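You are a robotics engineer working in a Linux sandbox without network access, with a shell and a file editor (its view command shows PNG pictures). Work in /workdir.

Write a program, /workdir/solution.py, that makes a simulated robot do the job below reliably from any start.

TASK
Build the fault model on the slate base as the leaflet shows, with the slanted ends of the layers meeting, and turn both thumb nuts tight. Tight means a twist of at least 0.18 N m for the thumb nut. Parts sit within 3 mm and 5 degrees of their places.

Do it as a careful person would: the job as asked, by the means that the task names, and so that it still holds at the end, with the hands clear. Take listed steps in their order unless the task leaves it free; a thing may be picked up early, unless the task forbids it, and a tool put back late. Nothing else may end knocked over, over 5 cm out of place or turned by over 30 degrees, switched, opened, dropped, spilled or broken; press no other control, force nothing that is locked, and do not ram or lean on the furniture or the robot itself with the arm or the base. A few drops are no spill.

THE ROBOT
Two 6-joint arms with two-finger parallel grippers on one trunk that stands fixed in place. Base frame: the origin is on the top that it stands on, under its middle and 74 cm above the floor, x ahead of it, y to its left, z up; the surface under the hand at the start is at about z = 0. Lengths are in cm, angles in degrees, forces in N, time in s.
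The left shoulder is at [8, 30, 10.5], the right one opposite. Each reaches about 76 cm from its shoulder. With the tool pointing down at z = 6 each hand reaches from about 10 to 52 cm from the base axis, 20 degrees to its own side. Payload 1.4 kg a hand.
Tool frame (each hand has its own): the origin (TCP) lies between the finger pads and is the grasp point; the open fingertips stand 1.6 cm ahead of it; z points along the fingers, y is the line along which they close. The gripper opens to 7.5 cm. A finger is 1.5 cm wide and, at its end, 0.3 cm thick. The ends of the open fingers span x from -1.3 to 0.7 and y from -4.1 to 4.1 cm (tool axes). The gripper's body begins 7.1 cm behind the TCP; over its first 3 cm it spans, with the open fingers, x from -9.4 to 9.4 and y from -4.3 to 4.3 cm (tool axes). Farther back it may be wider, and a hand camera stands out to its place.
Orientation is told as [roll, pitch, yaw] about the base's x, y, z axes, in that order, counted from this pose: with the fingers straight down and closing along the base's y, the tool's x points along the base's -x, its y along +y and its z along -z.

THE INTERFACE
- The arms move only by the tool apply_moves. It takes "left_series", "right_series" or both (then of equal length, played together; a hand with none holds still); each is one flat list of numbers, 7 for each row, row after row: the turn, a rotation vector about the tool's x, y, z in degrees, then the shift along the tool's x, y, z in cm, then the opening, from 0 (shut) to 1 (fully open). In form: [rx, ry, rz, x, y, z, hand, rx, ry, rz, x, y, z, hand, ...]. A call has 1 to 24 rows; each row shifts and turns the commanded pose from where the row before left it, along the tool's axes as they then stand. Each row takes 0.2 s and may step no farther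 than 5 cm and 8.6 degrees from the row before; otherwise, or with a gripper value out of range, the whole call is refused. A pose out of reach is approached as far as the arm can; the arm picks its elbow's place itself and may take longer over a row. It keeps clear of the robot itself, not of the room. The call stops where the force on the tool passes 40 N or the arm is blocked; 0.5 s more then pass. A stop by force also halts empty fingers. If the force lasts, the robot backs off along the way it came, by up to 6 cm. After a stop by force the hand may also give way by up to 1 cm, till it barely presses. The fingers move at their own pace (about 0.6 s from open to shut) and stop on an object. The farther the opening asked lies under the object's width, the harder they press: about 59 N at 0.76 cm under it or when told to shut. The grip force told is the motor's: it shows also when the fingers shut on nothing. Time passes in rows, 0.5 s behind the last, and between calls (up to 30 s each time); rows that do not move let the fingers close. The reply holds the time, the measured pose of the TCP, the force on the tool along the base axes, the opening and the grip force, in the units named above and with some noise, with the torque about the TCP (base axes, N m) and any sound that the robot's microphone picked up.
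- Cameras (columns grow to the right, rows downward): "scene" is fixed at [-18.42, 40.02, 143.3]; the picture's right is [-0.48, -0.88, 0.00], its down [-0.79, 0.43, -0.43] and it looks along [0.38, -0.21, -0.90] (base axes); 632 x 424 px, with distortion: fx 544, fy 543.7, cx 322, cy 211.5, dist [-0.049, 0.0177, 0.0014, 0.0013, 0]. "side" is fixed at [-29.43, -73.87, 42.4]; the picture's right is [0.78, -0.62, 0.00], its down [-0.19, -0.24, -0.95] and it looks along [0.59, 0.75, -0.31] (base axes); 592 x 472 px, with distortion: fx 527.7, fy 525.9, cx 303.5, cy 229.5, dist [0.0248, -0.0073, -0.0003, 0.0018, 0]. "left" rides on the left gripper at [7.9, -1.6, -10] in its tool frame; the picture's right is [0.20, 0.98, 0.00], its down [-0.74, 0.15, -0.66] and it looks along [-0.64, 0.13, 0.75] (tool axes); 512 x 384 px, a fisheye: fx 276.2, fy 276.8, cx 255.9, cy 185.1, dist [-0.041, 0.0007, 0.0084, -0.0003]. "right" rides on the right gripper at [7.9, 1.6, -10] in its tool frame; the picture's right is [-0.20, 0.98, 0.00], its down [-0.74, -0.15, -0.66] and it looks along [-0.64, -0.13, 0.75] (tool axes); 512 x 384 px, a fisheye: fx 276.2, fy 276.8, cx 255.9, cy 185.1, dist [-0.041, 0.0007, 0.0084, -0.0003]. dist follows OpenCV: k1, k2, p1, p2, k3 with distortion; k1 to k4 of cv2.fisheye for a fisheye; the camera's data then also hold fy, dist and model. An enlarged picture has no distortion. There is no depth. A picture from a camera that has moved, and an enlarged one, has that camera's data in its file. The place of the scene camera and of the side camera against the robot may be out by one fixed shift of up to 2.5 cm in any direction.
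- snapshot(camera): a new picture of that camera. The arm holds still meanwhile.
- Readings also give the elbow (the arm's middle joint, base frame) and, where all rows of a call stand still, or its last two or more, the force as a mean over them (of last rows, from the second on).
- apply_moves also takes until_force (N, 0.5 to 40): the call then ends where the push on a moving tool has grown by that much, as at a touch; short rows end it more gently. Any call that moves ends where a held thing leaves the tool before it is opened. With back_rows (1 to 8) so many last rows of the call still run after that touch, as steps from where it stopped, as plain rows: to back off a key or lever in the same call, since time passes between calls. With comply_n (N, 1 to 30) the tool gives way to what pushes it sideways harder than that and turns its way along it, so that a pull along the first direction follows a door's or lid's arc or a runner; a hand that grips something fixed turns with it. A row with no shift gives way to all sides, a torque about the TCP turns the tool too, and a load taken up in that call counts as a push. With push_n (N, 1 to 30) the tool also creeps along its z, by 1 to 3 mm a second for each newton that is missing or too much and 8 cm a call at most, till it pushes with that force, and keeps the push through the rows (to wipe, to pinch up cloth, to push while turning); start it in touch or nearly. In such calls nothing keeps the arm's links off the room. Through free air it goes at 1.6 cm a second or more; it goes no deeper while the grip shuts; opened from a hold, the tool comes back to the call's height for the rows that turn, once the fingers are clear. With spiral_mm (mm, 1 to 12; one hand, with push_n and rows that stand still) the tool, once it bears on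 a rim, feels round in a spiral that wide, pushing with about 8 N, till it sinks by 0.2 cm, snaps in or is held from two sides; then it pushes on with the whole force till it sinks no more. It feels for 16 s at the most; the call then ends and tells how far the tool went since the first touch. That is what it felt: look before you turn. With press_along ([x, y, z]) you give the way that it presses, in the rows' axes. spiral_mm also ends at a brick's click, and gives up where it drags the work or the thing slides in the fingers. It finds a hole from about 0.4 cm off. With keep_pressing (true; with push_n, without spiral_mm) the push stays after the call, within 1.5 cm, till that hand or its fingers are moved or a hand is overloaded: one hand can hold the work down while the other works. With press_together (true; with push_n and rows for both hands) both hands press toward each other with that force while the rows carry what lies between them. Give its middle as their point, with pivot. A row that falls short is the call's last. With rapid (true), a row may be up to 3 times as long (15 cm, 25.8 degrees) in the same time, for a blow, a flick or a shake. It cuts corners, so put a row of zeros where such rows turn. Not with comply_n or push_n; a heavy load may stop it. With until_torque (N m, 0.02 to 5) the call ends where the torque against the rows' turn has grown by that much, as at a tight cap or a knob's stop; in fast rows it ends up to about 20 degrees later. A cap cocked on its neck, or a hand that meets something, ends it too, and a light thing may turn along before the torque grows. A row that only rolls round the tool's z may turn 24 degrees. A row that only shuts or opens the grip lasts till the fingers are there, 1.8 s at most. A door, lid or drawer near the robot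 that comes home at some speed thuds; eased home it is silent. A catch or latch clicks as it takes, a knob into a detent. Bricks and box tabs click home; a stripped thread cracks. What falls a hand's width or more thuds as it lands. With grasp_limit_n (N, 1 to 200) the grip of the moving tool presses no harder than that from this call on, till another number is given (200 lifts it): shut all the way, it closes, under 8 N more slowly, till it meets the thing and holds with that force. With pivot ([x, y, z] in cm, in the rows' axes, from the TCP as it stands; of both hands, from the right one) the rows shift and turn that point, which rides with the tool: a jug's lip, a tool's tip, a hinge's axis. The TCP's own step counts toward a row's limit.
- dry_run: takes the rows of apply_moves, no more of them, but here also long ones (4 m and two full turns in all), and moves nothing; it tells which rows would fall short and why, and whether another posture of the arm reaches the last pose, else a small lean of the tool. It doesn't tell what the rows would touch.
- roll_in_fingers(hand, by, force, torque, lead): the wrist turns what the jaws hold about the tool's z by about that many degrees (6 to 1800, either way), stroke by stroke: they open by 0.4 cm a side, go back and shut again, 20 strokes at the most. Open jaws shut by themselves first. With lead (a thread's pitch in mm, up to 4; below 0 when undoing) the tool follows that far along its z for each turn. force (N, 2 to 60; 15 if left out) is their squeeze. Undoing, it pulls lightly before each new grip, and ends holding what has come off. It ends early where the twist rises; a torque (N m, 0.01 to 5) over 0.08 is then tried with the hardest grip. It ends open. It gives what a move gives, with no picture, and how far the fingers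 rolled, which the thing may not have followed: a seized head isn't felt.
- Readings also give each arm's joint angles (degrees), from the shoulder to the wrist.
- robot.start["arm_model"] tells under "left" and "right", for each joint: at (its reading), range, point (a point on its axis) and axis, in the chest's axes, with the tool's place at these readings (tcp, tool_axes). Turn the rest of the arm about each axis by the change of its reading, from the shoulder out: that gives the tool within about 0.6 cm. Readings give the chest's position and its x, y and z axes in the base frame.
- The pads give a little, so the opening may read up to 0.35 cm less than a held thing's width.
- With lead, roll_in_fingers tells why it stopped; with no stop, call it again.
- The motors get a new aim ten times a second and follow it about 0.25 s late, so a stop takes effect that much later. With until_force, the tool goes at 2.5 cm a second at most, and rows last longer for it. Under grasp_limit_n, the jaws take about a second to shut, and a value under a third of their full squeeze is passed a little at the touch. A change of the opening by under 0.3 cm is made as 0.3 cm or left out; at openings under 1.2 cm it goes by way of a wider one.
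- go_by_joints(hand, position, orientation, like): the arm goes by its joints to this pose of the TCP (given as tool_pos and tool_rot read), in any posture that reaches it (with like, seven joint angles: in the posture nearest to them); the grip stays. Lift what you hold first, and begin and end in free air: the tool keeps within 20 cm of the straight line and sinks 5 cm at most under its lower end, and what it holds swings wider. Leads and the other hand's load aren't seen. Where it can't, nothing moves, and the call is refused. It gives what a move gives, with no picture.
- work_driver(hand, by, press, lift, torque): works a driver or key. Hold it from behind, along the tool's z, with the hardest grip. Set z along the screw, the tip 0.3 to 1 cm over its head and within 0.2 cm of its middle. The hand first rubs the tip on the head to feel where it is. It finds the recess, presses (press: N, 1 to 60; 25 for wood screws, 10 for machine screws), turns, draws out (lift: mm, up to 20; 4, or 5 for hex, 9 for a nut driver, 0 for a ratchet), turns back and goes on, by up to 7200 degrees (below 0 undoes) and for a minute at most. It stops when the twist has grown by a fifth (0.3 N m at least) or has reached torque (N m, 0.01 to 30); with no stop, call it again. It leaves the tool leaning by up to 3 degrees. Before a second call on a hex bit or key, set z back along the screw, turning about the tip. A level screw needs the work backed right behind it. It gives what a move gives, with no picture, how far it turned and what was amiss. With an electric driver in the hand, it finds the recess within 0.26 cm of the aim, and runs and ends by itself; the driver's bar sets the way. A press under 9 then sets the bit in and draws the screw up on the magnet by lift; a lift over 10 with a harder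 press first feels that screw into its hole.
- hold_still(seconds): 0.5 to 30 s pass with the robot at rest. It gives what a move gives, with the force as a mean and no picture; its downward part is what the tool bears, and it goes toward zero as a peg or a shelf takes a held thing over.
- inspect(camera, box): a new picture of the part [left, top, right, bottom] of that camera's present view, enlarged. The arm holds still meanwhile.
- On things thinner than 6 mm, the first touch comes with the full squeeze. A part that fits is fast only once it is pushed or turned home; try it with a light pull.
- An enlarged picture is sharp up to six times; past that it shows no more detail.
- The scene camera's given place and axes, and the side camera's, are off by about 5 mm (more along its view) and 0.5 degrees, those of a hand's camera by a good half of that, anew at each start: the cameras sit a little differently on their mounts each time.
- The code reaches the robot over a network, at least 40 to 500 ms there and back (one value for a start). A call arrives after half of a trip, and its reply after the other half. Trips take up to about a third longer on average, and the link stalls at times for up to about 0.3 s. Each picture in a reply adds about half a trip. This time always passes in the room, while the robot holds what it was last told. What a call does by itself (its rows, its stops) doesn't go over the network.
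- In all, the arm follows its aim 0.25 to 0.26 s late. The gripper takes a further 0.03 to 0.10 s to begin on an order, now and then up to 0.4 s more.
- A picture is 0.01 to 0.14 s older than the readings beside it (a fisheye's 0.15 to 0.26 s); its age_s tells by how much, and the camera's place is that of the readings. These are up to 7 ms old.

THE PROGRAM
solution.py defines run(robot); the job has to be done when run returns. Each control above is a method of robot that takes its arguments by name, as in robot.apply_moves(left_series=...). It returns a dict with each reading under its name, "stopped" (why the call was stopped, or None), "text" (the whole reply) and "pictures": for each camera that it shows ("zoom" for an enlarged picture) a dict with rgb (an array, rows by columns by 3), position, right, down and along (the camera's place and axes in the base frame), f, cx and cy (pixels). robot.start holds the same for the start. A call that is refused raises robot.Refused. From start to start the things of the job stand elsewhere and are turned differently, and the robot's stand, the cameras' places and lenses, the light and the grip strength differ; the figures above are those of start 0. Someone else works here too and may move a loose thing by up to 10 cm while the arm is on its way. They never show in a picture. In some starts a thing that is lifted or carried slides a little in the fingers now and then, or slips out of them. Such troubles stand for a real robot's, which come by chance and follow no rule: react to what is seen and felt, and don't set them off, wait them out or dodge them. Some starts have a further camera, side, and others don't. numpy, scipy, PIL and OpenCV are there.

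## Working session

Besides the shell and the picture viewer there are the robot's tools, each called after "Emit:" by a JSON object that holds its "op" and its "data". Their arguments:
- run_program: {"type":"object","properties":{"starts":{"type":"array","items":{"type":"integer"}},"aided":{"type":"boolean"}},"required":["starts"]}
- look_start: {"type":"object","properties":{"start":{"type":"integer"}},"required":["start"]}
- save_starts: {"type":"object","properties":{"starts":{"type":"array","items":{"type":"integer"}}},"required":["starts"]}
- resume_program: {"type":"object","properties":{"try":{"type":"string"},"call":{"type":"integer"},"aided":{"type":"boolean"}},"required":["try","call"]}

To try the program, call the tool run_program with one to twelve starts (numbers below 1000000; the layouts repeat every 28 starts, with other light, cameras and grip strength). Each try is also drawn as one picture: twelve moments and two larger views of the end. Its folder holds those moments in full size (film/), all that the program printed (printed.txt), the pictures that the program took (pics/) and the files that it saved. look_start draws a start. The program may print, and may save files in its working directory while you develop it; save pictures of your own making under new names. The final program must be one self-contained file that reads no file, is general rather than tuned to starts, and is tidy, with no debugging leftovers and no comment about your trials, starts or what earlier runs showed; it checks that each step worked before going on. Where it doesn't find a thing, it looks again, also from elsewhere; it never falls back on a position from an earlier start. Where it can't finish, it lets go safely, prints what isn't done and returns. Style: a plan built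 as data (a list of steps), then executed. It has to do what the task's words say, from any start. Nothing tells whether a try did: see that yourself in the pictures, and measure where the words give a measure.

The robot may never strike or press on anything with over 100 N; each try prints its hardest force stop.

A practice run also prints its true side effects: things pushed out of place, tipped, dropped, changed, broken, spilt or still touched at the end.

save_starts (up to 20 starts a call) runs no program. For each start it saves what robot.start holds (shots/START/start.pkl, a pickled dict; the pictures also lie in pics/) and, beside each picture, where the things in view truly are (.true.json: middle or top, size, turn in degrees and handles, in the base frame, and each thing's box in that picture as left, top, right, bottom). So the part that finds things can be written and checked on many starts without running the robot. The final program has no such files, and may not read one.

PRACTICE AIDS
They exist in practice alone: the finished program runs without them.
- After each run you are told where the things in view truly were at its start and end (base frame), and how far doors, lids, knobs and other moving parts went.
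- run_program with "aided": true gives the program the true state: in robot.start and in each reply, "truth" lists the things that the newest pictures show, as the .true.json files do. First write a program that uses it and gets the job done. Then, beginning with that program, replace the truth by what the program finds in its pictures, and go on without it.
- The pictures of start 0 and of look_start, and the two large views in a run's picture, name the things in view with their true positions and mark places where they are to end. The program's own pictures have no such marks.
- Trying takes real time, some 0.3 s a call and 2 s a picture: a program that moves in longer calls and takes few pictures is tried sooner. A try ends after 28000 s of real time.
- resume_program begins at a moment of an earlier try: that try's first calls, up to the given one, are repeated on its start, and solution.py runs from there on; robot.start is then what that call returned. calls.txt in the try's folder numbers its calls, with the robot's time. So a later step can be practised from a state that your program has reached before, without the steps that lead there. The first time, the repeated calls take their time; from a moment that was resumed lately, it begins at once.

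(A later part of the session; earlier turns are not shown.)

```bash
cd /workdir && cat src/d_fit.py src/e_room.py src/f_calib.py
```

```text
# ---------------------------------------------------------------- fitting outlines to pictures


def nudge(d):
    """The pose of a small turn (degrees) and shift."""
    return pose(rot(d[:3]), d[3:])


def about(point, d):
    """A turn about a point, and a shift."""
    return shift(*point) @ nudge(d) @ shift(*-point)


def offset(A, B):
    D = inv(A) @ B
    return np.r_[rotvec(D), D[:3, 3]]


def adjoint(T):
    """Carries a small turn and shift out of frame T."""
    R, A = T[:3, :3], np.zeros((6, 6))
    A[:3, :3] = A[3:, 3:] = R
    A[3:, :3] = np.cross(np.eye(3), T[:3, 3]) @ R * (np.pi / 180)
    return A


def leeway(*deviations):
    """The covariance of independent turns about, and shifts along, a frame's axes."""
    return np.diag(np.square(deviations))


def sample(image, pixels):
    pixels = np.asarray(pixels, np.float32)
    return cv2.remap(image, pixels[..., 0], pixels[..., 1], cv2.INTER_LINEAR, borderMode=cv2.BORDER_REPLICATE)


def in_picture(view, pixels, border=3):
    x, y = pixels[..., 0], pixels[..., 1]
    inside = (x > border) & (y > border) & (x < view.width - 1 - border) & (y < view.height - 1 - border)
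    if view.model == "fisheye":
        inside &= np.hypot(x - view.width / 2, y - view.height / 2) < 0.53 * view.width
    return inside


def unhidden(view, points, blockers):
    """Which points (camera frame) a view shows."""
    keep = in_picture(view, view.pixels(points)) & (points[:, 2] > 1)
    for solid, at, grow in blockers:
        back = inv(at)
        keep &= ~solid.hides(back[:3, 3], apply(back, points), grow)
    return keep


def visible_marks(view, shape, T, blockers, spacing):
    """Marks on the edges of a shape at pose T (camera frame) that no blocker hides."""
    eye = inv(T)[:3, 3]
    marks = shape.marks(eye, spacing * np.linalg.norm(eye - shape.middle) / view.f[0])
    return marks[unhidden(view, apply(T, marks[:, :3]), blockers)]


def marks_in_view(view, marks, T):
    pixels = view.pixels(apply(T, marks[:, :3]))
    along = view.pixels(apply(T, marks[:, :3] + 0.02 * marks[:, 3:6])) - pixels
    along /= np.maximum(np.linalg.norm(along, axis=1, keepdims=True), 1e-9)
    return pixels, along, along[:, ::-1] * (1, -1)


def find_steps(view, pixels, along, normal, reach, blur):
    """The steps in colour across each mark: their distances from it and their weights."""
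    pad = int(4 * blur) + 2
    s = np.arange(-reach - pad, reach + pad + 0.1, 0.5)
    grid = pixels[:, None] + s[None, :, None] * normal[:, None]
    profile = np.mean([sample(view.levels, grid + t * blur * along[:, None]) for t in (-1.5, -0.5, 0.5, 1.5)], 0)
    sharp, broad = (ndimage.gaussian_filter1d(profile, k * blur, axis=1, order=1) * blur * n
                    for k, n in ((1.2, 5.0), (4.0, 10.0)))
    slope = np.linalg.norm(sharp, axis=2)
    left, mid, right = slope[:, :-2], slope[:, 1:-1], slope[:, 2:]
    peak = (mid > left) & (mid >= right) & (np.abs(s[1:-1]) <= reach)
    where = s[1:-1] + 0.25 * (left - right) / np.minimum(left - 2 * mid + right, -1e-6)
    sharp, broad = (np.linalg.norm(g / (profile + 30), axis=2)[:, 1:-1] for g in (sharp, broad))
    power = np.sqrt(sharp * np.minimum(broad, 2 * sharp)) * peak
    best = np.argsort(-power, axis=1)[:, :5]
    power = np.take_along_axis(power, best, 1)
    return np.take_along_axis(where, best, 1) * (power > 0), power ** 2 / (power ** 2 + 0.12 ** 2)


class Fit:
    """A pose in the camera's frame, and what the picture tells about it; found is how well each mark met an edge.

    T respects the prior pose; free is where the picture alone would put it.
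    """

    def __init__(self, T, free=None, information=None, marks=np.zeros((0, 7)), found=np.zeros(0)):
        self.T, self.free, self.information, self.marks, self.found = T, free, information, marks, found
        self.count, self.weights = len(marks), marks[:, 6] / (marks[:, 6].sum() + 1e-9)
        self.score = self.weights @ found

    def evidence(self, shape):
        """Above zero where the edges that tell a shape from its likes were found."""
        return (self.weights * (self.found - 0.45))[self.marks[:, 0] < shape.telling].sum()

    def merit(self, shape):
        return self.score + 2 * self.evidence(shape)


def fit_edges(view, shape, T, prior, covariance, reach, blockers, blur):
    """Move a shape from pose T (camera frame) till its edges lie on those in the picture."""
    stiff = np.linalg.inv(covariance)
    fine = 0.8 * blur
    widths = [max(fine, w) for w in (reach / 1.5, reach / 2.5, reach / 4.5)] + [1.3 * fine, fine]
    for stage, width in enumerate(widths):
        marks = visible_marks(view, shape, T, blockers, 5 * blur)
        if len(marks) < 8:
            return Fit(T)
        pixels, along, normal = marks_in_view(view, marks, T)
        where, weight = find_steps(view, pixels, along, normal, max(reach if stage == 0 else 2.5 * width, 2.5), blur)
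        J = np.stack([((view.pixels(apply(T @ nudge(d), marks[:, :3])) - pixels) * normal).sum(1) / 0.01
                      for d in 0.01 * np.eye(6)], 1)
        away, d = offset(prior, T), np.zeros(6)
        for _ in range(5):
            miss = where - (J @ d)[:, None]
            pull = weight * np.exp(-0.5 * (miss / width) ** 2)
            total = pull.sum(1)
            w = marks[:, 6] * total / (total + 0.3) / width ** 2
            information = J.T @ (J * w[:, None])
            aim = (pull * miss).sum(1) / np.maximum(total, 1e-9)
            d += np.linalg.solve(information + stiff, J.T @ (w * aim) - stiff @ (away + d))
        T = T @ nudge(d)
    found = (weight * np.exp(-0.5 * ((where - (J @ d)[:, None]) / (1.5 * fine)) ** 2)).max(1)
    free = T @ nudge(np.linalg.solve(information + leeway(*[0.3] * 3, *[1.0] * 3), stiff @ (away + d)))
    return Fit(T, free, information, marks, found)


def edge_scores(view, marks, T, moves, blur):
    """How well the marks lie on edges for each move (camera frame) of the shape at pose T."""
    key = "tensor %.1f" % blur
    if not hasattr(view, key):
        smooth = cv2.GaussianBlur(np.log(view.levels + 30), (0, 0), blur)
        gx, gy = (cv2.Sobel(smooth, cv2.CV_32F, *d) * (0.3 * blur) for d in ((1, 0), (0, 1)))
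        setattr(view, key, np.dstack([(gx * gx).sum(2), (gx * gy).sum(2), (gy * gy).sum(2)]))
    normal = marks_in_view(view, marks, T)[2]
    points = np.einsum("kij,nj->kni", moves[:, :3, :3], apply(T, marks[:, :3])) + moves[:, None, :3, 3]
    pixels = view.pixels(points)
    g = sample(getattr(view, key), pixels)
    nx, ny = normal.T
    across = g[..., 0] * nx * nx + 2 * g[..., 1] * nx * ny + g[..., 2] * ny * ny
    across = np.maximum(0, 3 * across - 2 * (g[..., 0] + g[..., 2]))
    return np.average(across / (across + 0.15 ** 2) * in_picture(view, pixels), axis=1, weights=marks[:, 6])


def coverage(view, shape, T, colour, shifts=np.zeros((1, 2))):
    """The sum of an image over a shape's silhouette, for each of some shifts in pixels."""
    outline = view.pixels(apply(T, shape.solid.corners))
    pitch, mask = np.ptp(outline, axis=0).max() / 24, np.zeros((25, 25), np.uint8)
    cv2.fillConvexPoly(mask, cv2.convexHull(np.int32((outline - outline.min(0)) / pitch * 16)), 1, shift=4)
    return sample(colour, outline.min(0) + pitch * np.argwhere(mask.T) + shifts[:, None]).sum(1) * pitch ** 2


def search_edges(view, shape, poses, span, blockers, blur, count=3, colour=None):
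    """The best few places of a shape within span pixels of some poses, which differ only in how they are turned.

    colour is an image that is 1 where the shape's colour is seen, and -1 where another is.
    """
    steps = np.arange(-span, span + 0.1, 2.0 * blur)
    centre = apply(poses[0], shape.middle)
    right = np.cross((0, 1, 0), centre)
    right /= np.linalg.norm(right)
    down = np.cross(centre, right) / np.linalg.norm(centre)
    shifts = np.stack(np.meshgrid(steps, steps, indexing="ij"), -1).reshape(-1, 2)
    moves = np.tile(np.eye(4), (len(shifts), 1, 1))
    moves[:, :3, :3] = Rotation.from_rotvec(shifts @ (down, -right) / view.f[0]).as_matrix()
    scores, covered = np.zeros((len(poses), len(moves))), np.ones((len(poses), len(moves)))
    if colour is not None:
        covered = np.maximum([coverage(view, shape, P, colour, shifts) for P in poses], 1e-6)
    for k, P in enumerate(poses):
        marks = visible_marks(view, shape, P, blockers, 8 * blur) if covered[k].max() > 0.6 * covered.max() else ()
        if len(marks) >= 8:
            scores[k] = edge_scores(view, marks, P, moves, 1.6 * blur) * covered[k]
    scores = scores.reshape(len(poses), len(steps), -1)
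    peaks = (scores * (scores == ndimage.maximum_filter(scores, 5))).ravel()
    return [moves[i % len(moves)] @ poses[i // len(moves)] for i in np.argsort(-peaks)[:count]]


def tumbled_fits(view, shape, starts, blockers):
    """Fits of a shape that is free in every way, either way up and round, near some poses; each with its shape."""
    found = []
    for way_up in (shape, shape.turned_over()):
        A = adjoint(shift(*way_up.middle))
        doubt = A @ leeway(8, 8, 8, 3, 3, 3) @ A.T
        for T, swivel in itertools.product(starts, shape.ways_round):
            fit = Fit(T @ about(way_up.middle, (0, 0, swivel, 0, 0, 0)))
            reach = 0.17 * shape.width * view.f[0] / np.linalg.norm(T[:3, 3])
            for share in (1.0, 0.5, 0.5):
                fit = fit_edges(view, way_up, fit.T, fit.T, doubt, share * reach, blockers, 2.6 * share * view.blur)
            found.append((fit, way_up))
    return found


def locate(view, shape, T, covariance, blockers=()):
    """The best fit of a shape that is expected at pose T (camera frame) with the given covariance."""
    centre = apply(T, shape.middle)
    across = np.eye(3) - np.outer(centre, centre) / (centre @ centre)
    J = across @ T[:3, :3] @ adjoint(shift(*-shape.middle))[3:]
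    scale = view.f[0] / np.linalg.norm(centre)
    span = 2.5 * scale * math.sqrt(np.linalg.eigvalsh(J @ covariance @ J.T)[-1])
    swivel = min(2.0 * math.sqrt(covariance[2, 2]), 15.0) if shape.has_ends else 0.0
    turns = [about(shape.middle, (0, 0, a, 0, 0, 0)) for a in np.linspace(-swivel, swivel, 1 + 2 * math.ceil(swivel / 3))]
    blur, best = view.blur, Fit(T)
    for _ in range(4):
        starts = [(best.T, 2.5 * blur), (best.T, np.clip(span, 5 * blur, 9 * blur))]
        if span > 7 * blur or swivel > 3:
            places = search_edges(view, shape, best.T @ turns, span, blockers, max(1.5 * blur, span / 24))
            starts += [(S, 6 * blur) for S in places]
        fits = [fit_edges(view, shape, S, T, covariance, reach, blockers, blur) for S, reach in starts]
        before, best = best, max([best] + fits, key=lambda fit: fit.score)
        if span < 20 * blur or best.score > 0.9 or best.score < before.score + 0.02:
            break
    return best
# ---------------------------------------------------------------- the robot's shape

FULL_OPENING = 7.5
CAMERA = np.array([7.9, 1.6, -10.0])


class Balls:
    """A body made of balls, given as rows of x, y, z and radius."""

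    def __init__(self, rows):
        self.centres, self.radii = rows[:, :3], rows[:, 3]

    def height(self, points):
        return (cdist(points, self.centres) - self.radii).min(1)

    def hides(self, eye, points, grow=0.0):
        rays = points - eye
        length = np.linalg.norm(rays, axis=1, keepdims=True)
        along = rays / length @ (self.centres - eye).T
        nearest = np.clip(along, 0, length)
        beside = ((self.centres - eye) ** 2).sum(1) - 2 * along * nearest + nearest ** 2
        return (beside < (self.radii + grow) ** 2).any(1)


def chain(a, b, n):
    return np.linspace(np.array(a, float), np.array(b, float), n)


def moved(T, balls):
    """Balls carried to a pose, or to each of many."""
    centres = balls[:, :3] @ np.swapaxes(T[..., :3, :3], -1, -2) + T[..., None, :3, 3]
    return np.concatenate([centres, np.broadcast_to(balls[:, 3:], centres.shape[:-1] + (1,))], -1)


@functools.lru_cache
def hand_balls(opening):
    """Balls in the tool's frame that cover the fingers, body, motor and camera."""
    y = opening / 2
    finger = np.vstack([chain((0.35, y + 0.2, 1.3, 0.3), (0.0, y + 1.1, -6.0, 1.3), 7),
                        chain((-0.5, y + 0.2, 1.3, 0.3), (-4.0, y + 0.9, -5.0, 1.3), 6),
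                        chain((-6.3, y + 1.0, -6.4, 1.3), (-8.5, y + 1.0, -6.8, 1.3), 2)])
    body = [(x, v, -8.3, 1.4) for x in np.linspace(-8.4, -0.3, 6) for v in (-3.2, -1.6, 0, 1.6, 3.2)]
    rest = [(-4.4, 0, -11.5, 3.3), (-4.4, 0, -15, 3.6), (-8, 0, -10.5, 2), (8.3, 1.6, -10.6, 1.8),
            (8.3, -1.6, -10.6, 1.8)]
    return np.vstack([finger, finger * (1, -1, 1, 1), body, rest, chain((0, 0, -12, 1.2), (6, 0, -11.2, 1.6), 4)])


def hand_solids(opening):
    """The fingers and the gripper's body, as they block the hand camera's view."""
    outline = ((0.6, 1.6, 0.3), (-0.7, 1.6, 0.3), (0.9, -7, 2.3), (-6.6, -7, 2.3))
    fingers = [Solid([(x, side * (opening / 2 + t), z) for x, z, thick in outline for t in (0, thick)])
               for side in (-1, 1)]
    return fingers + [box((-9.4, 0.9), (-4.5, 4.5), (-20, -6.0))]


def link_balls(kin, frames):
    """Balls along the upper arm and forearm, and round the wrist and its motor."""
    shoulder, elbow, bend, wrist = kin.points[1:5]
    links = (chain((*shoulder, 5.5), (*elbow, 5.5), 5), chain((*elbow + (6, 0, 6), 5), (*bend, 4.5), 5),
             np.array([(*wrist, 5.5), (*wrist + (5.7, 0, 0), 4.6)]))
    return np.concatenate([moved(frames[..., i + 1, :, :], balls) for i, balls in enumerate(links)], -2)


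def column(*rings):
    """The hull of level rings, each given as x, y, z and radius."""
    return Solid(np.vstack([arc_marks(ring[:3], ring[3], 10)[:, :3] for ring in rings]))


def fixed_solids(feet):
    """The camera's mast, and the arms' feet with their plates."""
    solids = [column((0, 0, 0, 5.7), (0, 0, 5, 5.7), (0, 0, 11, 3.7)), column((0, 0, 10, 2.9), (-22, 0, 60, 4.0))]
    for x, y, _ in feet:
        solids += [box((x - 3.8, x + 3.8), (y - 10.2, y + 10.2), (0, 0.4)), column((x, y, 0, 4.0), (x, y, 8, 4.0))]
    return solids


def guarded_bodies(feet):
    """About the space round its trunk and feet that the robot keeps its hands out of."""
    balls = [(0, 0, 3, 4.8), (0, 0, 11, 3.8), (-3, 0, 17, 3.8)] + [(x + 0.4, y, 9.8, 6.2) for x, y, _ in feet]
    return [Balls(np.array(balls))] + [box((x - 3.4, x + 4), (y - 11, y + 11), (-9, 6.7)) for x, y, _ in feet]


def clearance(balls, obstacles):
    """How far each ball keeps off the obstacles, which are pairs of a body and its pose."""
    least = np.full(len(balls), 99.0)
    for body, T in obstacles:
        least = np.minimum(least, body.height(apply(inv(T), balls[:, :3])))
    return least - balls[:, 3]
# ---------------------------------------------------------------- what is not known exactly
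# The cameras' places, the arms' true joint angles and the places of the things are estimated
# together from all sightings. The table's top is z = 0.


class Estimate:
    """All unknown numbers; the newest sightings are weighed anew each time, older ones are folded in."""

    WINDOW = 45

    def __init__(self):
        self.value, self.pull = np.zeros(0), np.zeros(0)
        self.information, self.covariance = np.zeros((0, 0)), np.zeros((0, 0))
        self.sightings, self.fresh = [], 0

    def add(self, guess, deviation):
        index, variance = len(self.value) + np.arange(len(guess)), np.square(deviation)
        self.value, self.pull = np.r_[self.value, guess], np.r_[self.pull, guess / variance]
        self.information, self.covariance = (np.pad(M, (0, len(guess))) for M in (self.information, self.covariance))
        self.information[index, index], self.covariance[index, index] = 1 / variance, variance
        return index

    def tie(self, index, J, miss, deviation):
        """Know that a miss, which depends on some unknowns by J, is truly small."""
        self.information[np.ix_(index, index)] += J.T @ J / deviation ** 2
        self.pull[index] += J.T @ (J @ self.value[index] - miss) / deviation ** 2
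        self.solve()

    @staticmethod
    def predict(eye, spot):
        """A spot's pose in a camera's frame, and how it depends on which unknowns."""
        (C, by_eye), (W, by_spot) = eye.model(), spot.model()
        return inv(C) @ W, adjoint(inv(W)) @ np.c_[-by_eye, by_spot], np.r_[eye.index, spot.index]

    def expect(self, eye, spot):
        T, J, index = self.predict(eye, spot)
        return T, J @ self.covariance[np.ix_(index, index)] @ J.T + eye.jitter(T)

    def record(self, eye, spot, fit):
        information = np.linalg.solve(3 * np.eye(6) + fit.information @ eye.jitter(fit.T), fit.information)
        self.sightings.append((eye, spot, fit.free, (information + information.T) / 2))
        self.fresh += 1

    def weigh_in(self, sighting, H, b, trusted=False):
        """Add a sighting to the normal equations; one that disagrees counts less."""
        eye, spot, seen, information = sighting
        T, J, index = self.predict(eye, spot)
        miss = offset(seen, T)
        JW = J.T @ information / (1.0 if trusted else 1 + miss @ information @ miss / 12)
        H[np.ix_(index, index)] += JW @ J
        b[index] += JW @ (J @ self.value[index] - miss)

    def solve(self):
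        for stage in range(6):
            H, b = self.information.copy(), self.pull.copy()
            for age, sighting in enumerate(reversed(self.sightings)):
                self.weigh_in(sighting, H, b, stage == 0 and age < self.fresh)
            self.covariance = np.linalg.inv(H)
            before, self.value = self.value, self.covariance @ b
            if stage and np.abs(self.value - before).max() < 0.03:
                break
        self.fresh = 0
        while len(self.sightings) > self.WINDOW:
            self.weigh_in(self.sightings.pop(0), self.information, self.pull)


class Spot:
    """Where a thing rests, for as long as nobody moves it."""

    def __init__(self, estimate, T, slack, swivel):
        self.estimate = estimate
        self.index = estimate.add((T[0, 3], T[1, 3], yaw_of(T)), (slack, slack, swivel))
        self.rest = inv(flat(*estimate.value[self.index])) @ T

    def model(self):
        x, y, yaw = self.estimate.value[self.index]
        return flat(x, y, yaw) @ self.rest, adjoint(shift(x, y))[:, [3, 4, 2]]

    def turned_round(self):
        spot = copy.copy(self)
        spot.rest = self.rest @ turn(z=180)
        return spot


class Guess:
    """A pose that is only tried out."""

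    index = np.zeros(0, int)

    def __init__(self, T):
        self.T = T

    def model(self):
        return self.T, np.zeros((6, 0))


class FixedEye:
    """The true pose of a picture from a fixed camera."""

    DEVIATION = (0.4, 0.4, 0.4, 1.4, 1.4, 1.4)

    def __init__(self, estimate, index, read):
        self.estimate, self.index, self.read = estimate, index, read

    def model(self):
        T = about(self.read[:3, 3], self.estimate.value[self.index]) @ self.read
        return T, adjoint(shift(*T[:3, 3]))

    @staticmethod
    def jitter(T):
        return leeway(0.15, 0.15, 0.15, 0.04, 0.04, 0.04)


class ArmModel:
    """How an arm truly stands at given motor angles: offsets, play, sag under its weight, foot, camera mount."""

    MASSES = np.array([1.3, 1.0, 0.45, 0.4, 0.7])
    GRIPPER_CENTRE = (-3.5, 0.0, -9.0)
    GUESS = np.r_[np.zeros(6), (-0.13, 0.04, 0.05, 0.4, 0.85, 1.0), (0, -0.6, 0, 0, 0, 0), np.zeros(6)]
    DEVIATION = np.r_[(0.6, 0.7, 1.0, 3.0, 3.0, 3.0), (0.05, 0.03, 0.04, 0.2, 0.3, 0.6),
                      (0.5, 0.7, 0.3, 2.0, 2.0, 1.0), (0.25, 0.25, 0.25, 0.3, 0.3, 0.3)]

    def __init__(self, estimate, kin, q):
        """In the starting posture q the tool may be turned by degrees, but is shifted by millimetres only."""
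        self.estimate, self.kin = estimate, kin
        self.index = estimate.add(self.GUESS, self.DEVIATION)
        T, J = HandEye(self, q, 0.0, kin.forward(q)).model()
        estimate.tie(self.index[:18], (adjoint(shift(*-T[:3, 3])) @ J)[3:, :18], (T - kin.forward(q))[:3, 3], 0.4)

    def errors(self):
        return self.estimate.value[self.index].reshape(4, 6)

    def stand(self):
        return about(self.kin.foot, self.errors()[2])

    def mount(self):
        return about(CAMERA * (1, 0, 1), self.errors()[3])

    def axes(self, frames):
        frames = np.array(frames)
        return (np.einsum("nij,nj->ni", frames[:, :3, :3], self.kin.AXES),
                np.einsum("nij,nj->ni", frames[:, :3, :3], self.kin.points) + frames[:, :3, 3])

    def loads(self, q, play):
        """What makes each joint give: the way the foot last turned, and gravity's torques in N m."""
        frames = self.kin.frames(q)
        axes, points = self.axes(frames)
        gripper = apply(frames[5] @ self.kin.home, self.GRIPPER_CENTRE)
        centres = np.vstack([(points[1:4] + points[2:5]) / 2, points[4], gripper])
        levers = [self.MASSES[i:] @ (centres[i:] - points[i + 1]) for i in range(5)]
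        return np.r_[play, (np.cross(levers, -0.0981 * UP) * axes[1:]).sum(1)]

    def true_joints(self, q, loads):
        offsets, give = self.errors()[:2]
        return q + offsets + give * loads

    def tool(self, q, play):
        return self.stand() @ self.kin.forward(self.true_joints(q, self.loads(q, play)))

    def motor_joints(self, T, play=0.0):
        """Motor angles that put the tool at a true pose, or None."""
        q = self.kin.inverse(inv(self.stand()) @ T)
        if q is None:
            return None
        offsets, give = self.errors()[:2]
        return q - offsets - give * self.loads(q - offsets, play)


class HandEye:
    """The true pose of a picture from a hand's camera."""

    def __init__(self, arm_model, q, play, read):
        self.arm, self.index, self.q = arm_model, arm_model.index, q
        self.loads = arm_model.loads(q, play)
        self.on_tool = inv(arm_model.kin.forward(q)) @ read

    def model(self):
        arm = self.arm
        stand = arm.stand()
        frames = stand @ np.array(arm.kin.frames(arm.true_joints(self.q, self.loads)))
        axes, points = arm.axes(frames)
        joints = np.c_[axes, np.cross(points, axes) * (np.pi / 180)].T
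        tool = frames[5] @ arm.kin.home
        J = np.c_[joints, joints * self.loads, adjoint(shift(*arm.kin.foot)), adjoint(tool @ shift(*CAMERA * (1, 0, 1)))]
        return tool @ arm.mount() @ self.on_tool, J

    @staticmethod
    def jitter(T):
        A = adjoint(inv(T))
        return A @ leeway(0.08, 0.08, 0.08, 0.03, 0.03, 0.03) @ A.T
```

```bash
cd /workdir && cat src/g_arm.py src/h_room.py
```

```text
# ---------------------------------------------------------------- moving an arm

SPARE = 1.5
SHORT = "out of reach"


class Trouble(Exception):
    """Something did not go as planned."""


def resample(path, step, swivel):
    """Poses along a path, step cm or swivel degrees apart, and closer at its start, bends and end."""
    moves = np.array([offset(A, B) for A, B in zip(path, path[1:])]) / np.repeat((swivel, step), 3)
    ways = moves / (np.linalg.norm(moves, axis=1, keepdims=True) + 1e-6)
    bends = np.r_[0, np.linalg.norm(np.diff(ways, axis=0), axis=1), 0]
    lengths = np.linalg.norm(moves.reshape(-1, 2, 3), axis=2).max(1) + 0.6 * (bends[1:] + bends[:-1])
    lengths = np.cumsum(np.r_[0, lengths + 1e-6])
    paces = np.ones(max(1, math.ceil(lengths[-1])))
    if len(paces) > 2:
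        paces = np.r_[0.5, paces[1:], 0.5]
    places = np.interp(np.cumsum(paces) / paces.sum() * lengths[-1], lengths, np.arange(len(path)))
    return [blend(path[k], path[k + 1], t - k) for t in places for k in [min(int(t), len(path) - 2)]]


class Arm:
    """One arm. Its poses are true poses in the table's frame unless they are called commands."""

    def __init__(self, room, side):
        start = room.robot.start
        self.room, self.side = room, side
        self.kin = Kinematics(start["arm_model"][side], np.array(start["chest position"]))
        self.outward = 1.0 if side == "left" else -1.0
        self.command = tool_pose(start, side)
        self.q, self.play = self.kin.inverse(self.command), 0.0
        self.model = self.new_model()
        self.aperture = FULL_OPENING
        self.trim = np.zeros(3)
        self.load = self.grasp = None
        self.refused = np.zeros((0, 6))

    def new_model(self):
        return ArmModel(self.room.estimate, self.kin, self.kin.inverse(tool_pose(self.room.robot.start, self.side)))

    @property
    def tool(self):
        return self.model.tool(self.q, self.play)

    @property
    def opening(self):
        return self.room.reading[self.side + "_opening"]

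    def update(self, swings=()):
        """Take the new reading; the foot's play lies on the side that it last came from."""
        q = self.kin.inverse(tool_pose(self.room.reading, self.side))
        if q is None:
            q = self.kin.joints(self.room.reading[self.side + "_joint angles"])
        far = [swing for swing in (self.q[0], *swings) if abs(swing - q[0]) > 0.8]
        self.play = np.sign(q[0] - far[-1]) if far else np.clip(self.play + (q[0] - self.q[0]) / 0.13, -1, 1)
        self.q = q

    # What the arm can reach

    def joints(self, T):
        if T is None:
            return None
        q = self.kin.inverse(inv(self.model.stand()) @ T)
        return None if q is None else q - self.model.errors()[0]

    def margin(self, T):
        """Degrees to spare in the joints as they are read, and in the true elbow."""
        read = self.kin.margin(self.joints(T))
        true = self.kin.inverse(T) if read > 0 else None
        return min(read, -1.0 if true is None else true[2] + 74)

    def eased(self, T, pivot=None, most=30.0, spare=SPARE):
        """T, leant outward about a pivot as little as the joints demand; None if that doesn't help."""
        if self.margin(T) >= spare:
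            return T
        pivot = T[:3, 3] if pivot is None else pivot
        axis = np.cross(pivot - self.kin.foot, UP)

        def leant(angle):
            return about(pivot, np.r_[axis * angle / np.linalg.norm(axis), 0, 0, 0]) @ T

        low, high = 0.0, next((a for a in np.linspace(0, most, 5)[1:] if self.margin(leant(a)) >= spare), None)
        if high is None:
            return None
        while high - low > 0.1:
            half = (low + high) / 2
            low, high = (low, half) if self.margin(leant(half)) >= spare else (half, high)
        return leant(high)

    def balls(self):
        links = link_balls(self.kin, self.model.stand() @ self.kin.frames(self.q + self.model.errors()[0]))
        return np.vstack([links, moved(self.tool, hand_balls(self.opening))])

    def cargo(self):
        """Balls in the tool's frame for the hand and what it holds."""
        if self.load is None:
            return hand_balls(self.aperture)
        return np.vstack([hand_balls(self.opening), moved(inv(self.grasp), self.load.shape.balls)])

    def room_at(self, postures, cargo, obstacles, table=True):
        """How far the arm and a cargo keep off everything, in each of some postures."""
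        frames = self.model.stand() @ self.kin.frames(np.array(postures) + self.model.errors()[0])
        links, hand = link_balls(self.kin, frames), moved(frames[:, 5] @ self.kin.home, cargo)
        upper = links[:, None, 1:4] - (0, 0, 0, 0.7)
        own = np.linalg.norm(hand[:, :, None, :3] - upper[..., :3], axis=3) - hand[:, :, 3:] - upper[..., 3]
        balls = np.concatenate([links[:, 3:], hand], 1).reshape(-1, 4)
        least = np.minimum(clearance(balls, obstacles), balls[:, 2] - balls[:, 3] if table else 99)
        return np.minimum(least.reshape(len(frames), -1).min(1), own.min((1, 2)))

    def guard_at(self, postures):
        """How far some postures keep off the robot's guarded space, and off those that it has refused."""
        frames = self.kin.frames(np.array(postures))
        hand = moved(frames[:, 5] @ self.kin.home, hand_balls(FULL_OPENING))
        balls = np.concatenate([link_balls(self.kin, frames)[:, 5:], hand], 1)
        outside = clearance(balls.reshape(-1, 4), self.room.guarded).reshape(len(frames), -1).min(1)
        return outside, self.span(np.array(postures)[:, None], self.refused).min(1, initial=99) - 3

    def leeway(self, poses, cargo, obstacles, table=True):
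        return self.room_at([self.joints(T) for T in poses], cargo, obstacles, table).min()

    def allows(self, poses, ask=False):
        """Whether the robot, which keeps clear of itself, goes to some poses; it may be asked about doubtful ones."""
        outside, untried = self.guard_at([self.joints(T) for T in poses])
        if untried.min() < 0 or outside.min() < (-2.5 if ask else 2):
            return False
        for T in itertools.compress(poses, outside < 2):
            way = [self.command, *self.kin.forward(np.linspace(self.q, self.model.motor_joints(T), 12))]
            series = [float(value) for A, B in zip(way, way[1:]) for value in (*offset(A, B), 1)]
            if "no clear posture" in self.room.robot.dry_run(**{self.side + "_series": series})["text"]:
                return False
        return True

    # Finding a way

    def polar(self, T):
        """Bearing, radius and height about the arm's foot."""
        x, y = T[:2, 3] - self.kin.foot[:2]
        return math.degrees(math.atan2(y, x)), math.hypot(x, y), T[2, 3]

    def at_polar(self, bearing, radius, height, heading=0.0, lean=0.0, sway=0.0):
        return (flat(*self.kin.foot[:2], bearing) @ flat(radius, 0, heading, height)
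                @ turn(y=lean) @ turn(x=sway) @ pose(DOWN))

    def poses(self, postures):
        return self.model.stand() @ self.kin.forward(np.array(postures) + self.model.errors()[0])

    @staticmethod
    def span(a, b):
        """About how far the hand goes between two postures."""
        return np.linalg.norm((b - a) * (0.7, 0.6, 0.6, 0.4, 0.35, 0.22), axis=-1)

    def route(self, goal, margin, wary):
        """Postures on a free way to a pose, low if a thing is carried; near its ends it may be as tight as they are."""
        cargo, obstacles = self.cargo(), self.room.obstacles(self)
        ends = [self.joints(self.tool), self.joints(goal)]
        if self.kin.margin(ends[1]) < 0:
            raise Trouble("the %s arm can't reach a pose" % self.side)
        ends = np.array([self.q if ends[0] is None else ends[0], ends[1]])

        def spaces(postures):
            outside, untried = self.guard_at(postures)
            return np.c_[self.room_at(postures, cargo, obstacles), outside - wary, untried]

        tight, height = spaces(ends) - 0.15, max(self.tool[2, 3], goal[2, 3], 8.0) + (0 if self.load else 15)
        for wide, slope, rise, effort in ((margin + 1, 0.3, 3, 100), (margin, 0.15, 5, 200), (margin, 0.1, 14, 400),
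                                          (margin / 2, 0.05, 99, 1500)):
            def blocked(a, b):
                """None for a free move, else the postures up to where it is free."""
                postures = np.linspace(a, b, 2 + int(self.span(a, b) / 1.2))
                need = np.minimum((tight + slope * self.span(postures[:, None], ends)[..., None]).min(1), wide)
                clear = (spaces(postures) >= need).all(1) & (self.poses(postures)[:, 2, 3] < height + rise)
                return None if clear.all() else postures[:np.argmin(clear)]

            way = self.explore(ends, blocked, effort)
            if way:
                return self.shorten(way, blocked)
        raise Trouble("the %s arm has no free way" % self.side)

    def posture_near(self, ends, rng):
        """A posture by chance near the straight way between two; often one with the hand only shifted."""
        q = ends[0] + rng.choice([0, 1, rng.uniform()]) * (ends[1] - ends[0])
        spread = rng.choice([8, 16, 30])
        near = self.joints(self.eased(shift(*rng.normal(0, spread / 3, 3)) @ self.poses(q))) if rng.uniform() < 0.6 else None
        if near is None:
            near = q + rng.normal(0, spread, 6) * (1, 1, 1, 1, 0.6, 1.3)
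        low, high = self.kin.limits[:, 0] + 2 * SPARE, self.kin.limits[:, 1] - 2 * SPARE
        low[[2, 4]], high[4] = (-55, -50), 50
        return np.clip(near, low, high)

    def explore(self, ends, blocked, effort):
        """Grow a tree of free moves from either end till the two meet."""
        rng = np.random.default_rng(0)
        trees = [[[end]] for end in ends]

        def grow(tree, aim):
            way = tree[int(np.argmin(self.span(np.array([way[-1] for way in tree]), aim)))]
            part = blocked(way[-1], aim)
            if part is None or len(part) > 2:
                tree.append(way + [aim if part is None else part[-2]])
            return part is None

        if grow(trees[0], ends[1]):
            return trees[0][-1]
        for k in range(effort):
            mine, other = trees[k % 2], trees[1 - k % 2]
            count = len(mine)
            grow(mine, self.posture_near(ends, rng))
            if len(mine) > count and grow(other, mine[-1][-1]):
                return trees[0][-1] + trees[1][-1][-2::-1]
        return None

    @staticmethod
    def shorten(way, blocked):
        """Cut corners again and again, and leave out those that aren't needed."""
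        for share in (0.5, 0.25) * 4:
            cut = way[:1]
            for corner, after in zip(way[1:], way[2:]):
                pair = [corner + share * (end - corner) for end in (cut[-1], after)]
                if blocked(cut[-1], after) is not None:
                    cut += pair if blocked(*pair) is None else [corner]
            way = cut + way[-1:]
        return way

    # Moving

    def rows(self, poses):
        """Rows for apply_moves, each with the command and the foot's angle that it leads to."""
        out, last = [], self.command
        for T in poses:
            q = self.model.motor_joints(T)
            if q is None:
                raise Trouble("the %s arm is too short for a move" % self.side)
            q = np.clip(q, self.kin.limits[:, 0] + 0.3, self.kin.limits[:, 1] - 0.3)
            first, aim = last, shift(*self.trim) @ self.kin.forward(q)
            distance, angle = gap(first, aim)
            n = max(1, math.ceil(max(distance / 4.9, angle / 8.5)))
            for k in range(1, n + 1):
                command = blend(first, aim, k / n)
                out.append(([*map(float, offset(last, command)), self.aperture / FULL_OPENING], command, q[0]))
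                last = command
        return out

    def send(self, rows, **options):
        """Play rows; returns why they were stopped, or None."""
        for k in range(0, len(rows), 24):
            series, commands, swings = zip(*rows[k:k + 24])
            self.room.reading = reply = self.room.robot.apply_moves(**{self.side + "_series": sum(series, [])}, **options)
            stopped = reply["stopped"] or (SHORT if SHORT in reply["text"] else None)
            self.command = tool_pose(reply, self.side) if stopped else commands[-1]
            for arm in self.room.arms:
                arm.update(swings if arm is self and not stopped else ())
            note_move(self, reply, stopped)  # dev
            if "meet the robot" in reply["text"]:
                self.refused = np.vstack([self.refused, self.q])
            if stopped:
                self.trim = np.zeros(3)
                return stopped
        return None

    def follow(self, poses, **options):
        stopped = self.send(self.rows(poses), **options)
        if stopped and (stopped != SHORT or gap(self.tool, poses[-1])[0] > 0.7):
            raise Trouble("the %s arm was stopped: %s" % (self.side, stopped))

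    def travel(self, goal, margin=2.0):
        """Go to a pose by a free way; where the robot won't follow that, by one that keeps farther off it."""
        self.trim = np.zeros(3)
        for wary in (0.5, 2.5, 5.0):
            way = self.route(goal, margin, wary)
            postures = np.vstack([np.linspace(a, b, 2 + int(self.span(a, b) / 1.5)) for a, b in zip(way, way[1:])])
            path = resample(self.poses(postures), 3.2 if self.load else 4.2, 7.5)
            stopped = self.send(self.rows(path))
            if stopped != SHORT:
                break
        if stopped:
            raise Trouble("the %s arm was stopped: %s" % (self.side, stopped))

    def line(self, goal, step=2.0):
        if goal is None:
            raise Trouble("the %s arm can't reach a pose" % self.side)
        start = self.tool
        n = math.ceil(max(gap(start, goal)[0] / 1.5, 1))
        self.follow(resample([blend(start, goal, k / n) for k in range(n + 1)], step, 3 * step))

    def settle(self, goal, across=0.06, upward=0.15, tries=5):
        """Trim the command till the tool has truly arrived, in spite of the joints' friction."""
        for _ in range(tries):
            miss = goal[:3, 3] - self.tool[:3, 3]
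            if np.hypot(*miss[:2]) < across and abs(miss[2]) < upward:
                break
            if np.linalg.norm(miss) > 1.5:
                raise Trouble("the %s hand is held up" % self.side)
            self.trim = np.clip(self.trim + 0.8 * miss, -0.7, 0.7)
            self.follow([goal])

    def jaw_row(self, aperture):
        self.aperture = aperture
        return [([0.0] * 6 + [aperture / FULL_OPENING], self.command, self.q[0])]

    def set_jaws(self, aperture, **options):
        return self.send(self.jaw_row(aperture), **options)
# ---------------------------------------------------------------- what the robot knows of the room


def lies_flat(T):
    return abs(T[2, 3]) < 1e-3 and T[2, 2] > 1 - 1e-6


class Thing:
    """Something that rests at a spot, is built onto the base, is in a hand, or is missing.

    While tumbled_at is a point, it may lie any way up near there, and on or against other things.
    """

    def __init__(self, shape):
        self.shape, self.name = shape, shape.name
        self.kind = self.name.replace("left ", "").replace("right ", "")
        self.spot = self.base = self.seat = self.tumbled_at = None
        self.misses, self.looks = 0, []

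    def tumble(self, point):
        self.tumbled_at, self.spot, self.base, self.looks = point, None, None, []

    def forget(self):
        """Note that it isn't at its spot. Someone may have put it elsewhere, but that isn't assumed for ever."""
        self.misses += 1
        if self.misses > 2 or self.shape.upside_down or not lies_flat(self.T):
            self.tumbled_at = self.centre
        self.spot = None

    @property
    def placed(self):
        return self.base.placed if self.base else self.spot is not None

    @property
    def T(self):
        return self.base.T @ self.seat if self.base else self.spot.model()[0]

    @property
    def centre(self):
        return apply(self.T, self.shape.middle)


class Room:
    def __init__(self, robot):
        self.robot, self.reading = robot, robot.start
        self.estimate = Estimate()
        self.scene = self.estimate.add(np.zeros(6), FixedEye.DEVIATION)
        self.arms = [Arm(self, "left"), Arm(self, "right")]
        self.base, self.leaflet = Thing(Base()), Thing(Leaflet())
        self.layers = [Thing(Layer(side, level)) for side in (-1, 1) for level in range(6)]
        self.nuts = [Thing(Nut()), Thing(Nut())]
        self.things = [self.base, self.leaflet] + self.layers + self.nuts
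        feet = [arm.kin.foot for arm in self.arms]
        self.fixtures = [(solid, np.eye(4)) for solid in fixed_solids(feet)]
        self.guarded = [(body, np.eye(4)) for body in guarded_bodies(feet)]
        self.mark_table()

    def mark_table(self):
        """What lies between the things and the robot's feet is table."""
        points = [thing.centre for thing in self.things if thing.placed] + [arm.kin.foot for arm in self.arms]
        self.table = Solid([(x, y, z) for x, y, _ in points + [(25, 0, 0)] for z in (-50, 50)])

    def fixed(self):
        """The robot's fixed parts, and the space where a tall thing that isn't found yet may stand."""
        unknown = [thing.shape.haunt for thing in (self.base, self.leaflet) if not thing.placed]
        return self.fixtures + [(solid, np.eye(4)) for solid in unknown]

    def loose(self):
        held = [arm.load for arm in self.arms]
        return [thing for thing in self.things if not thing.base and thing not in held]

    def missing(self):
        return [thing for thing in self.loose() if not thing.spot]

    def other(self, arm):
        return self.arms[arm is self.arms[0]]

    def bodies(self, without=()):
        return [(solid, T) for thing in self.things if thing.placed and thing not in without
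                for T in [thing.T] for solid in thing.shape.solids]

    def obstacles(self, arm, without=()):
        return self.fixed() + self.bodies(without) + [(Balls(self.other(arm).balls()), np.eye(4))]

    def rest(self, seconds=0.5):
        self.reading = self.robot.hold_still(seconds=seconds)
        for arm in self.arms:
            arm.update()

    # Pictures

    def view(self, picture, arm=None):
        view = View(picture)
        view.arm = arm
        view.eye = HandEye(arm.model, arm.q, arm.play, view.T) if arm else FixedEye(self.estimate, self.scene, view.T)
        view.T = view.eye.model()[0]
        view.robot = [(Balls(other.balls()), np.eye(4), 0.7) for other in self.arms if other is not arm]
        view.robot += [(solid, arm.tool, 0.15) for solid in hand_solids(arm.opening + 0.2)] if arm else []
        view.robot += [(other.load.shape.solid, other.tool @ inv(other.grasp), 0.2) for other in self.arms if other.load]
        return view

    def snapshot(self, arm=None):
        """A picture from a hand's camera, or from the scene camera."""
        if arm:
            self.rest()
        camera = arm.side if arm else "scene"
        return self.view(self.robot.snapshot(camera=camera)["pictures"][camera], arm)

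    def zoom(self, view, points, border):
        """An enlarged picture of the part of a view that holds some points."""
        pixels = view.project(points)
        size = np.array([view.width, view.height])
        low, high = np.clip(pixels.min(0) - border, 0, size - 24), np.clip(pixels.max(0) + border, 24, size)
        reply = self.robot.inspect(camera=view.arm.side if view.arm else "scene", box=[int(v) for v in (*low, *high)])
        return self.view(reply["pictures"]["zoom"], view.arm)

    def close_up(self, view, centre, radius):
        """An enlarged picture of what lies round a point."""
        return self.zoom(view, centre + radius * np.vstack([view.T[:3, :2].T, -view.T[:3, :2].T]), 0)

    def blockers(self, view, thing):
        back = inv(view.T)
        found = [(body, T, 0.05) for body, T in self.bodies([thing]) if not (thing.base and body in thing.base.shape.solids[:1])]
        found += [entry for entry in view.robot if entry[0] is not thing.shape.solid]
        return [(body, back @ T, grow) for body, T, grow in found]

    def fit(self, view, thing, spot, extra=0.0, part=None):
        """Fit a thing, or a part of it, near a spot; extra is a further covariance."""
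        view.T, shape = view.eye.model()[0], part or thing.shape
        T, covariance = self.estimate.expect(view.eye, spot)
        centre = apply(T, shape.middle)
        if centre[2] < 1 or not in_picture(view, view.pixels(centre), -0.3 * view.width):
            return Fit(T)
        fit = locate(view, shape, T, 2 * covariance + extra, self.blockers(view, thing))
        fit.world = view.T @ fit.T
        note_fit(view, thing, fit)  # dev
        return fit

    def pin(self, view, thing, fit, slack=3.0, swivel=10.0, T=None):
        """Give a thing a new spot, from a fit."""
        T = fit.world if T is None else T
        thing.spot = Spot(self.estimate, flat(T[0, 3], T[1, 3], yaw_of(T)), slack, swivel)
        self.estimate.record(view.eye, thing.spot, fit)
        self.estimate.solve()

    def lay(self, view, thing, fit):
        """Give a tumbled thing its spot, from a fit: flat on the table if it nearly is."""
        shape, T = thing.shape, view.T @ fit.T
        if apply(T, shape.solid.corners)[:, 2].max() < shape.top + 0.5 and tilt_of(T) < 20:
            x, y, _ = view.on_plane(view.pixels(apply(fit.T, shape.middle)), shape.middle[2])[0]
            T = flat(x, y, yaw_of(T)) @ shift(-shape.middle[0])
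        thing.spot = Spot(self.estimate, T, 0.3, 2.0)

    def on_a_rod(self, shape, T):
        """Whether a rod goes through a hole of a shape at a pose."""
        holes = apply(inv(self.base.T) @ T, dots(shape.bores, [0], 0))
        near = cdist(np.abs(holes[:, :2]), [(INNER_ROD, 0), (OUTER_ROD, 0)]).min(1) < 0.7
        return tilt_of(T) < 25 and (near & (holes[:, 2] < INNER_TOP - 0.15)).any()

    def learn_from(self, view, without=()):
        """Let the loose things that a hand's camera shows sharpen the estimate; forget those that aren't there."""
        for thing in [self.base] + self.layers:
            if thing.spot and thing not in without and lies_flat(thing.T) and gap(thing.T, view.T)[0] < 45:
                fit = self.fit(view, thing, thing.spot)
                if fit.count >= 40 and fit.score > thing.shape.clear:
                    self.estimate.record(view.eye, thing.spot, fit)
                elif fit.count >= 60 and fit.score < 0.4 and thing is not self.base:
                    log("    moved", thing.name)  # dev
                    thing.forget()
        if self.estimate.fresh:
            self.estimate.solve()

    def refind(self, view, thing):
        """Measure a loose thing's place anew; False if it isn't close to its spot, or its twin lies there."""
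        propped = not lies_flat(thing.T)
        fit = self.fit(view, thing, thing.spot, leeway(propped, propped, 3.0, 0.6, 0.6, 0.3 * propped))
        if fit.count < 20 or fit.score < thing.shape.clear:
            thing.forget()
            return False
        if propped:
            self.lay(view, thing, fit)
            return True
        self.pin(view, thing, fit, 0.6, 3.0, thing.T)
        for twin in self.loose():
            if twin.kind == thing.kind and twin.name != thing.name and not thing.shape.upside_down:
                other = locate(view, twin.shape, fit.T, leeway(*[0.3] * 3, *[0.1] * 3), self.blockers(view, thing))
                log("      twin %.2f %.2f" % (fit.merit(thing.shape), other.merit(twin.shape)))  # dev
                if other.merit(twin.shape) > fit.merit(thing.shape) + 0.08:
                    thing.spot, twin.spot = twin.spot, thing.spot
                    return False
        return True

    def see_load(self, view, covariance):
        """Measure how the thing lies in the fingers; whether it is there."""
        arm = view.arm
        view.T = view.eye.model()[0]
        fit = locate(view, arm.load.shape, inv(view.T) @ arm.tool @ inv(arm.grasp), covariance, self.blockers(view, arm.load))
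        note_fit(view, arm.load, fit)  # dev
        if fit.count < 20 or fit.score < arm.load.shape.clear - 0.1:
            return False
        arm.grasp = inv(view.T @ fit.T) @ arm.tool
        return True
```

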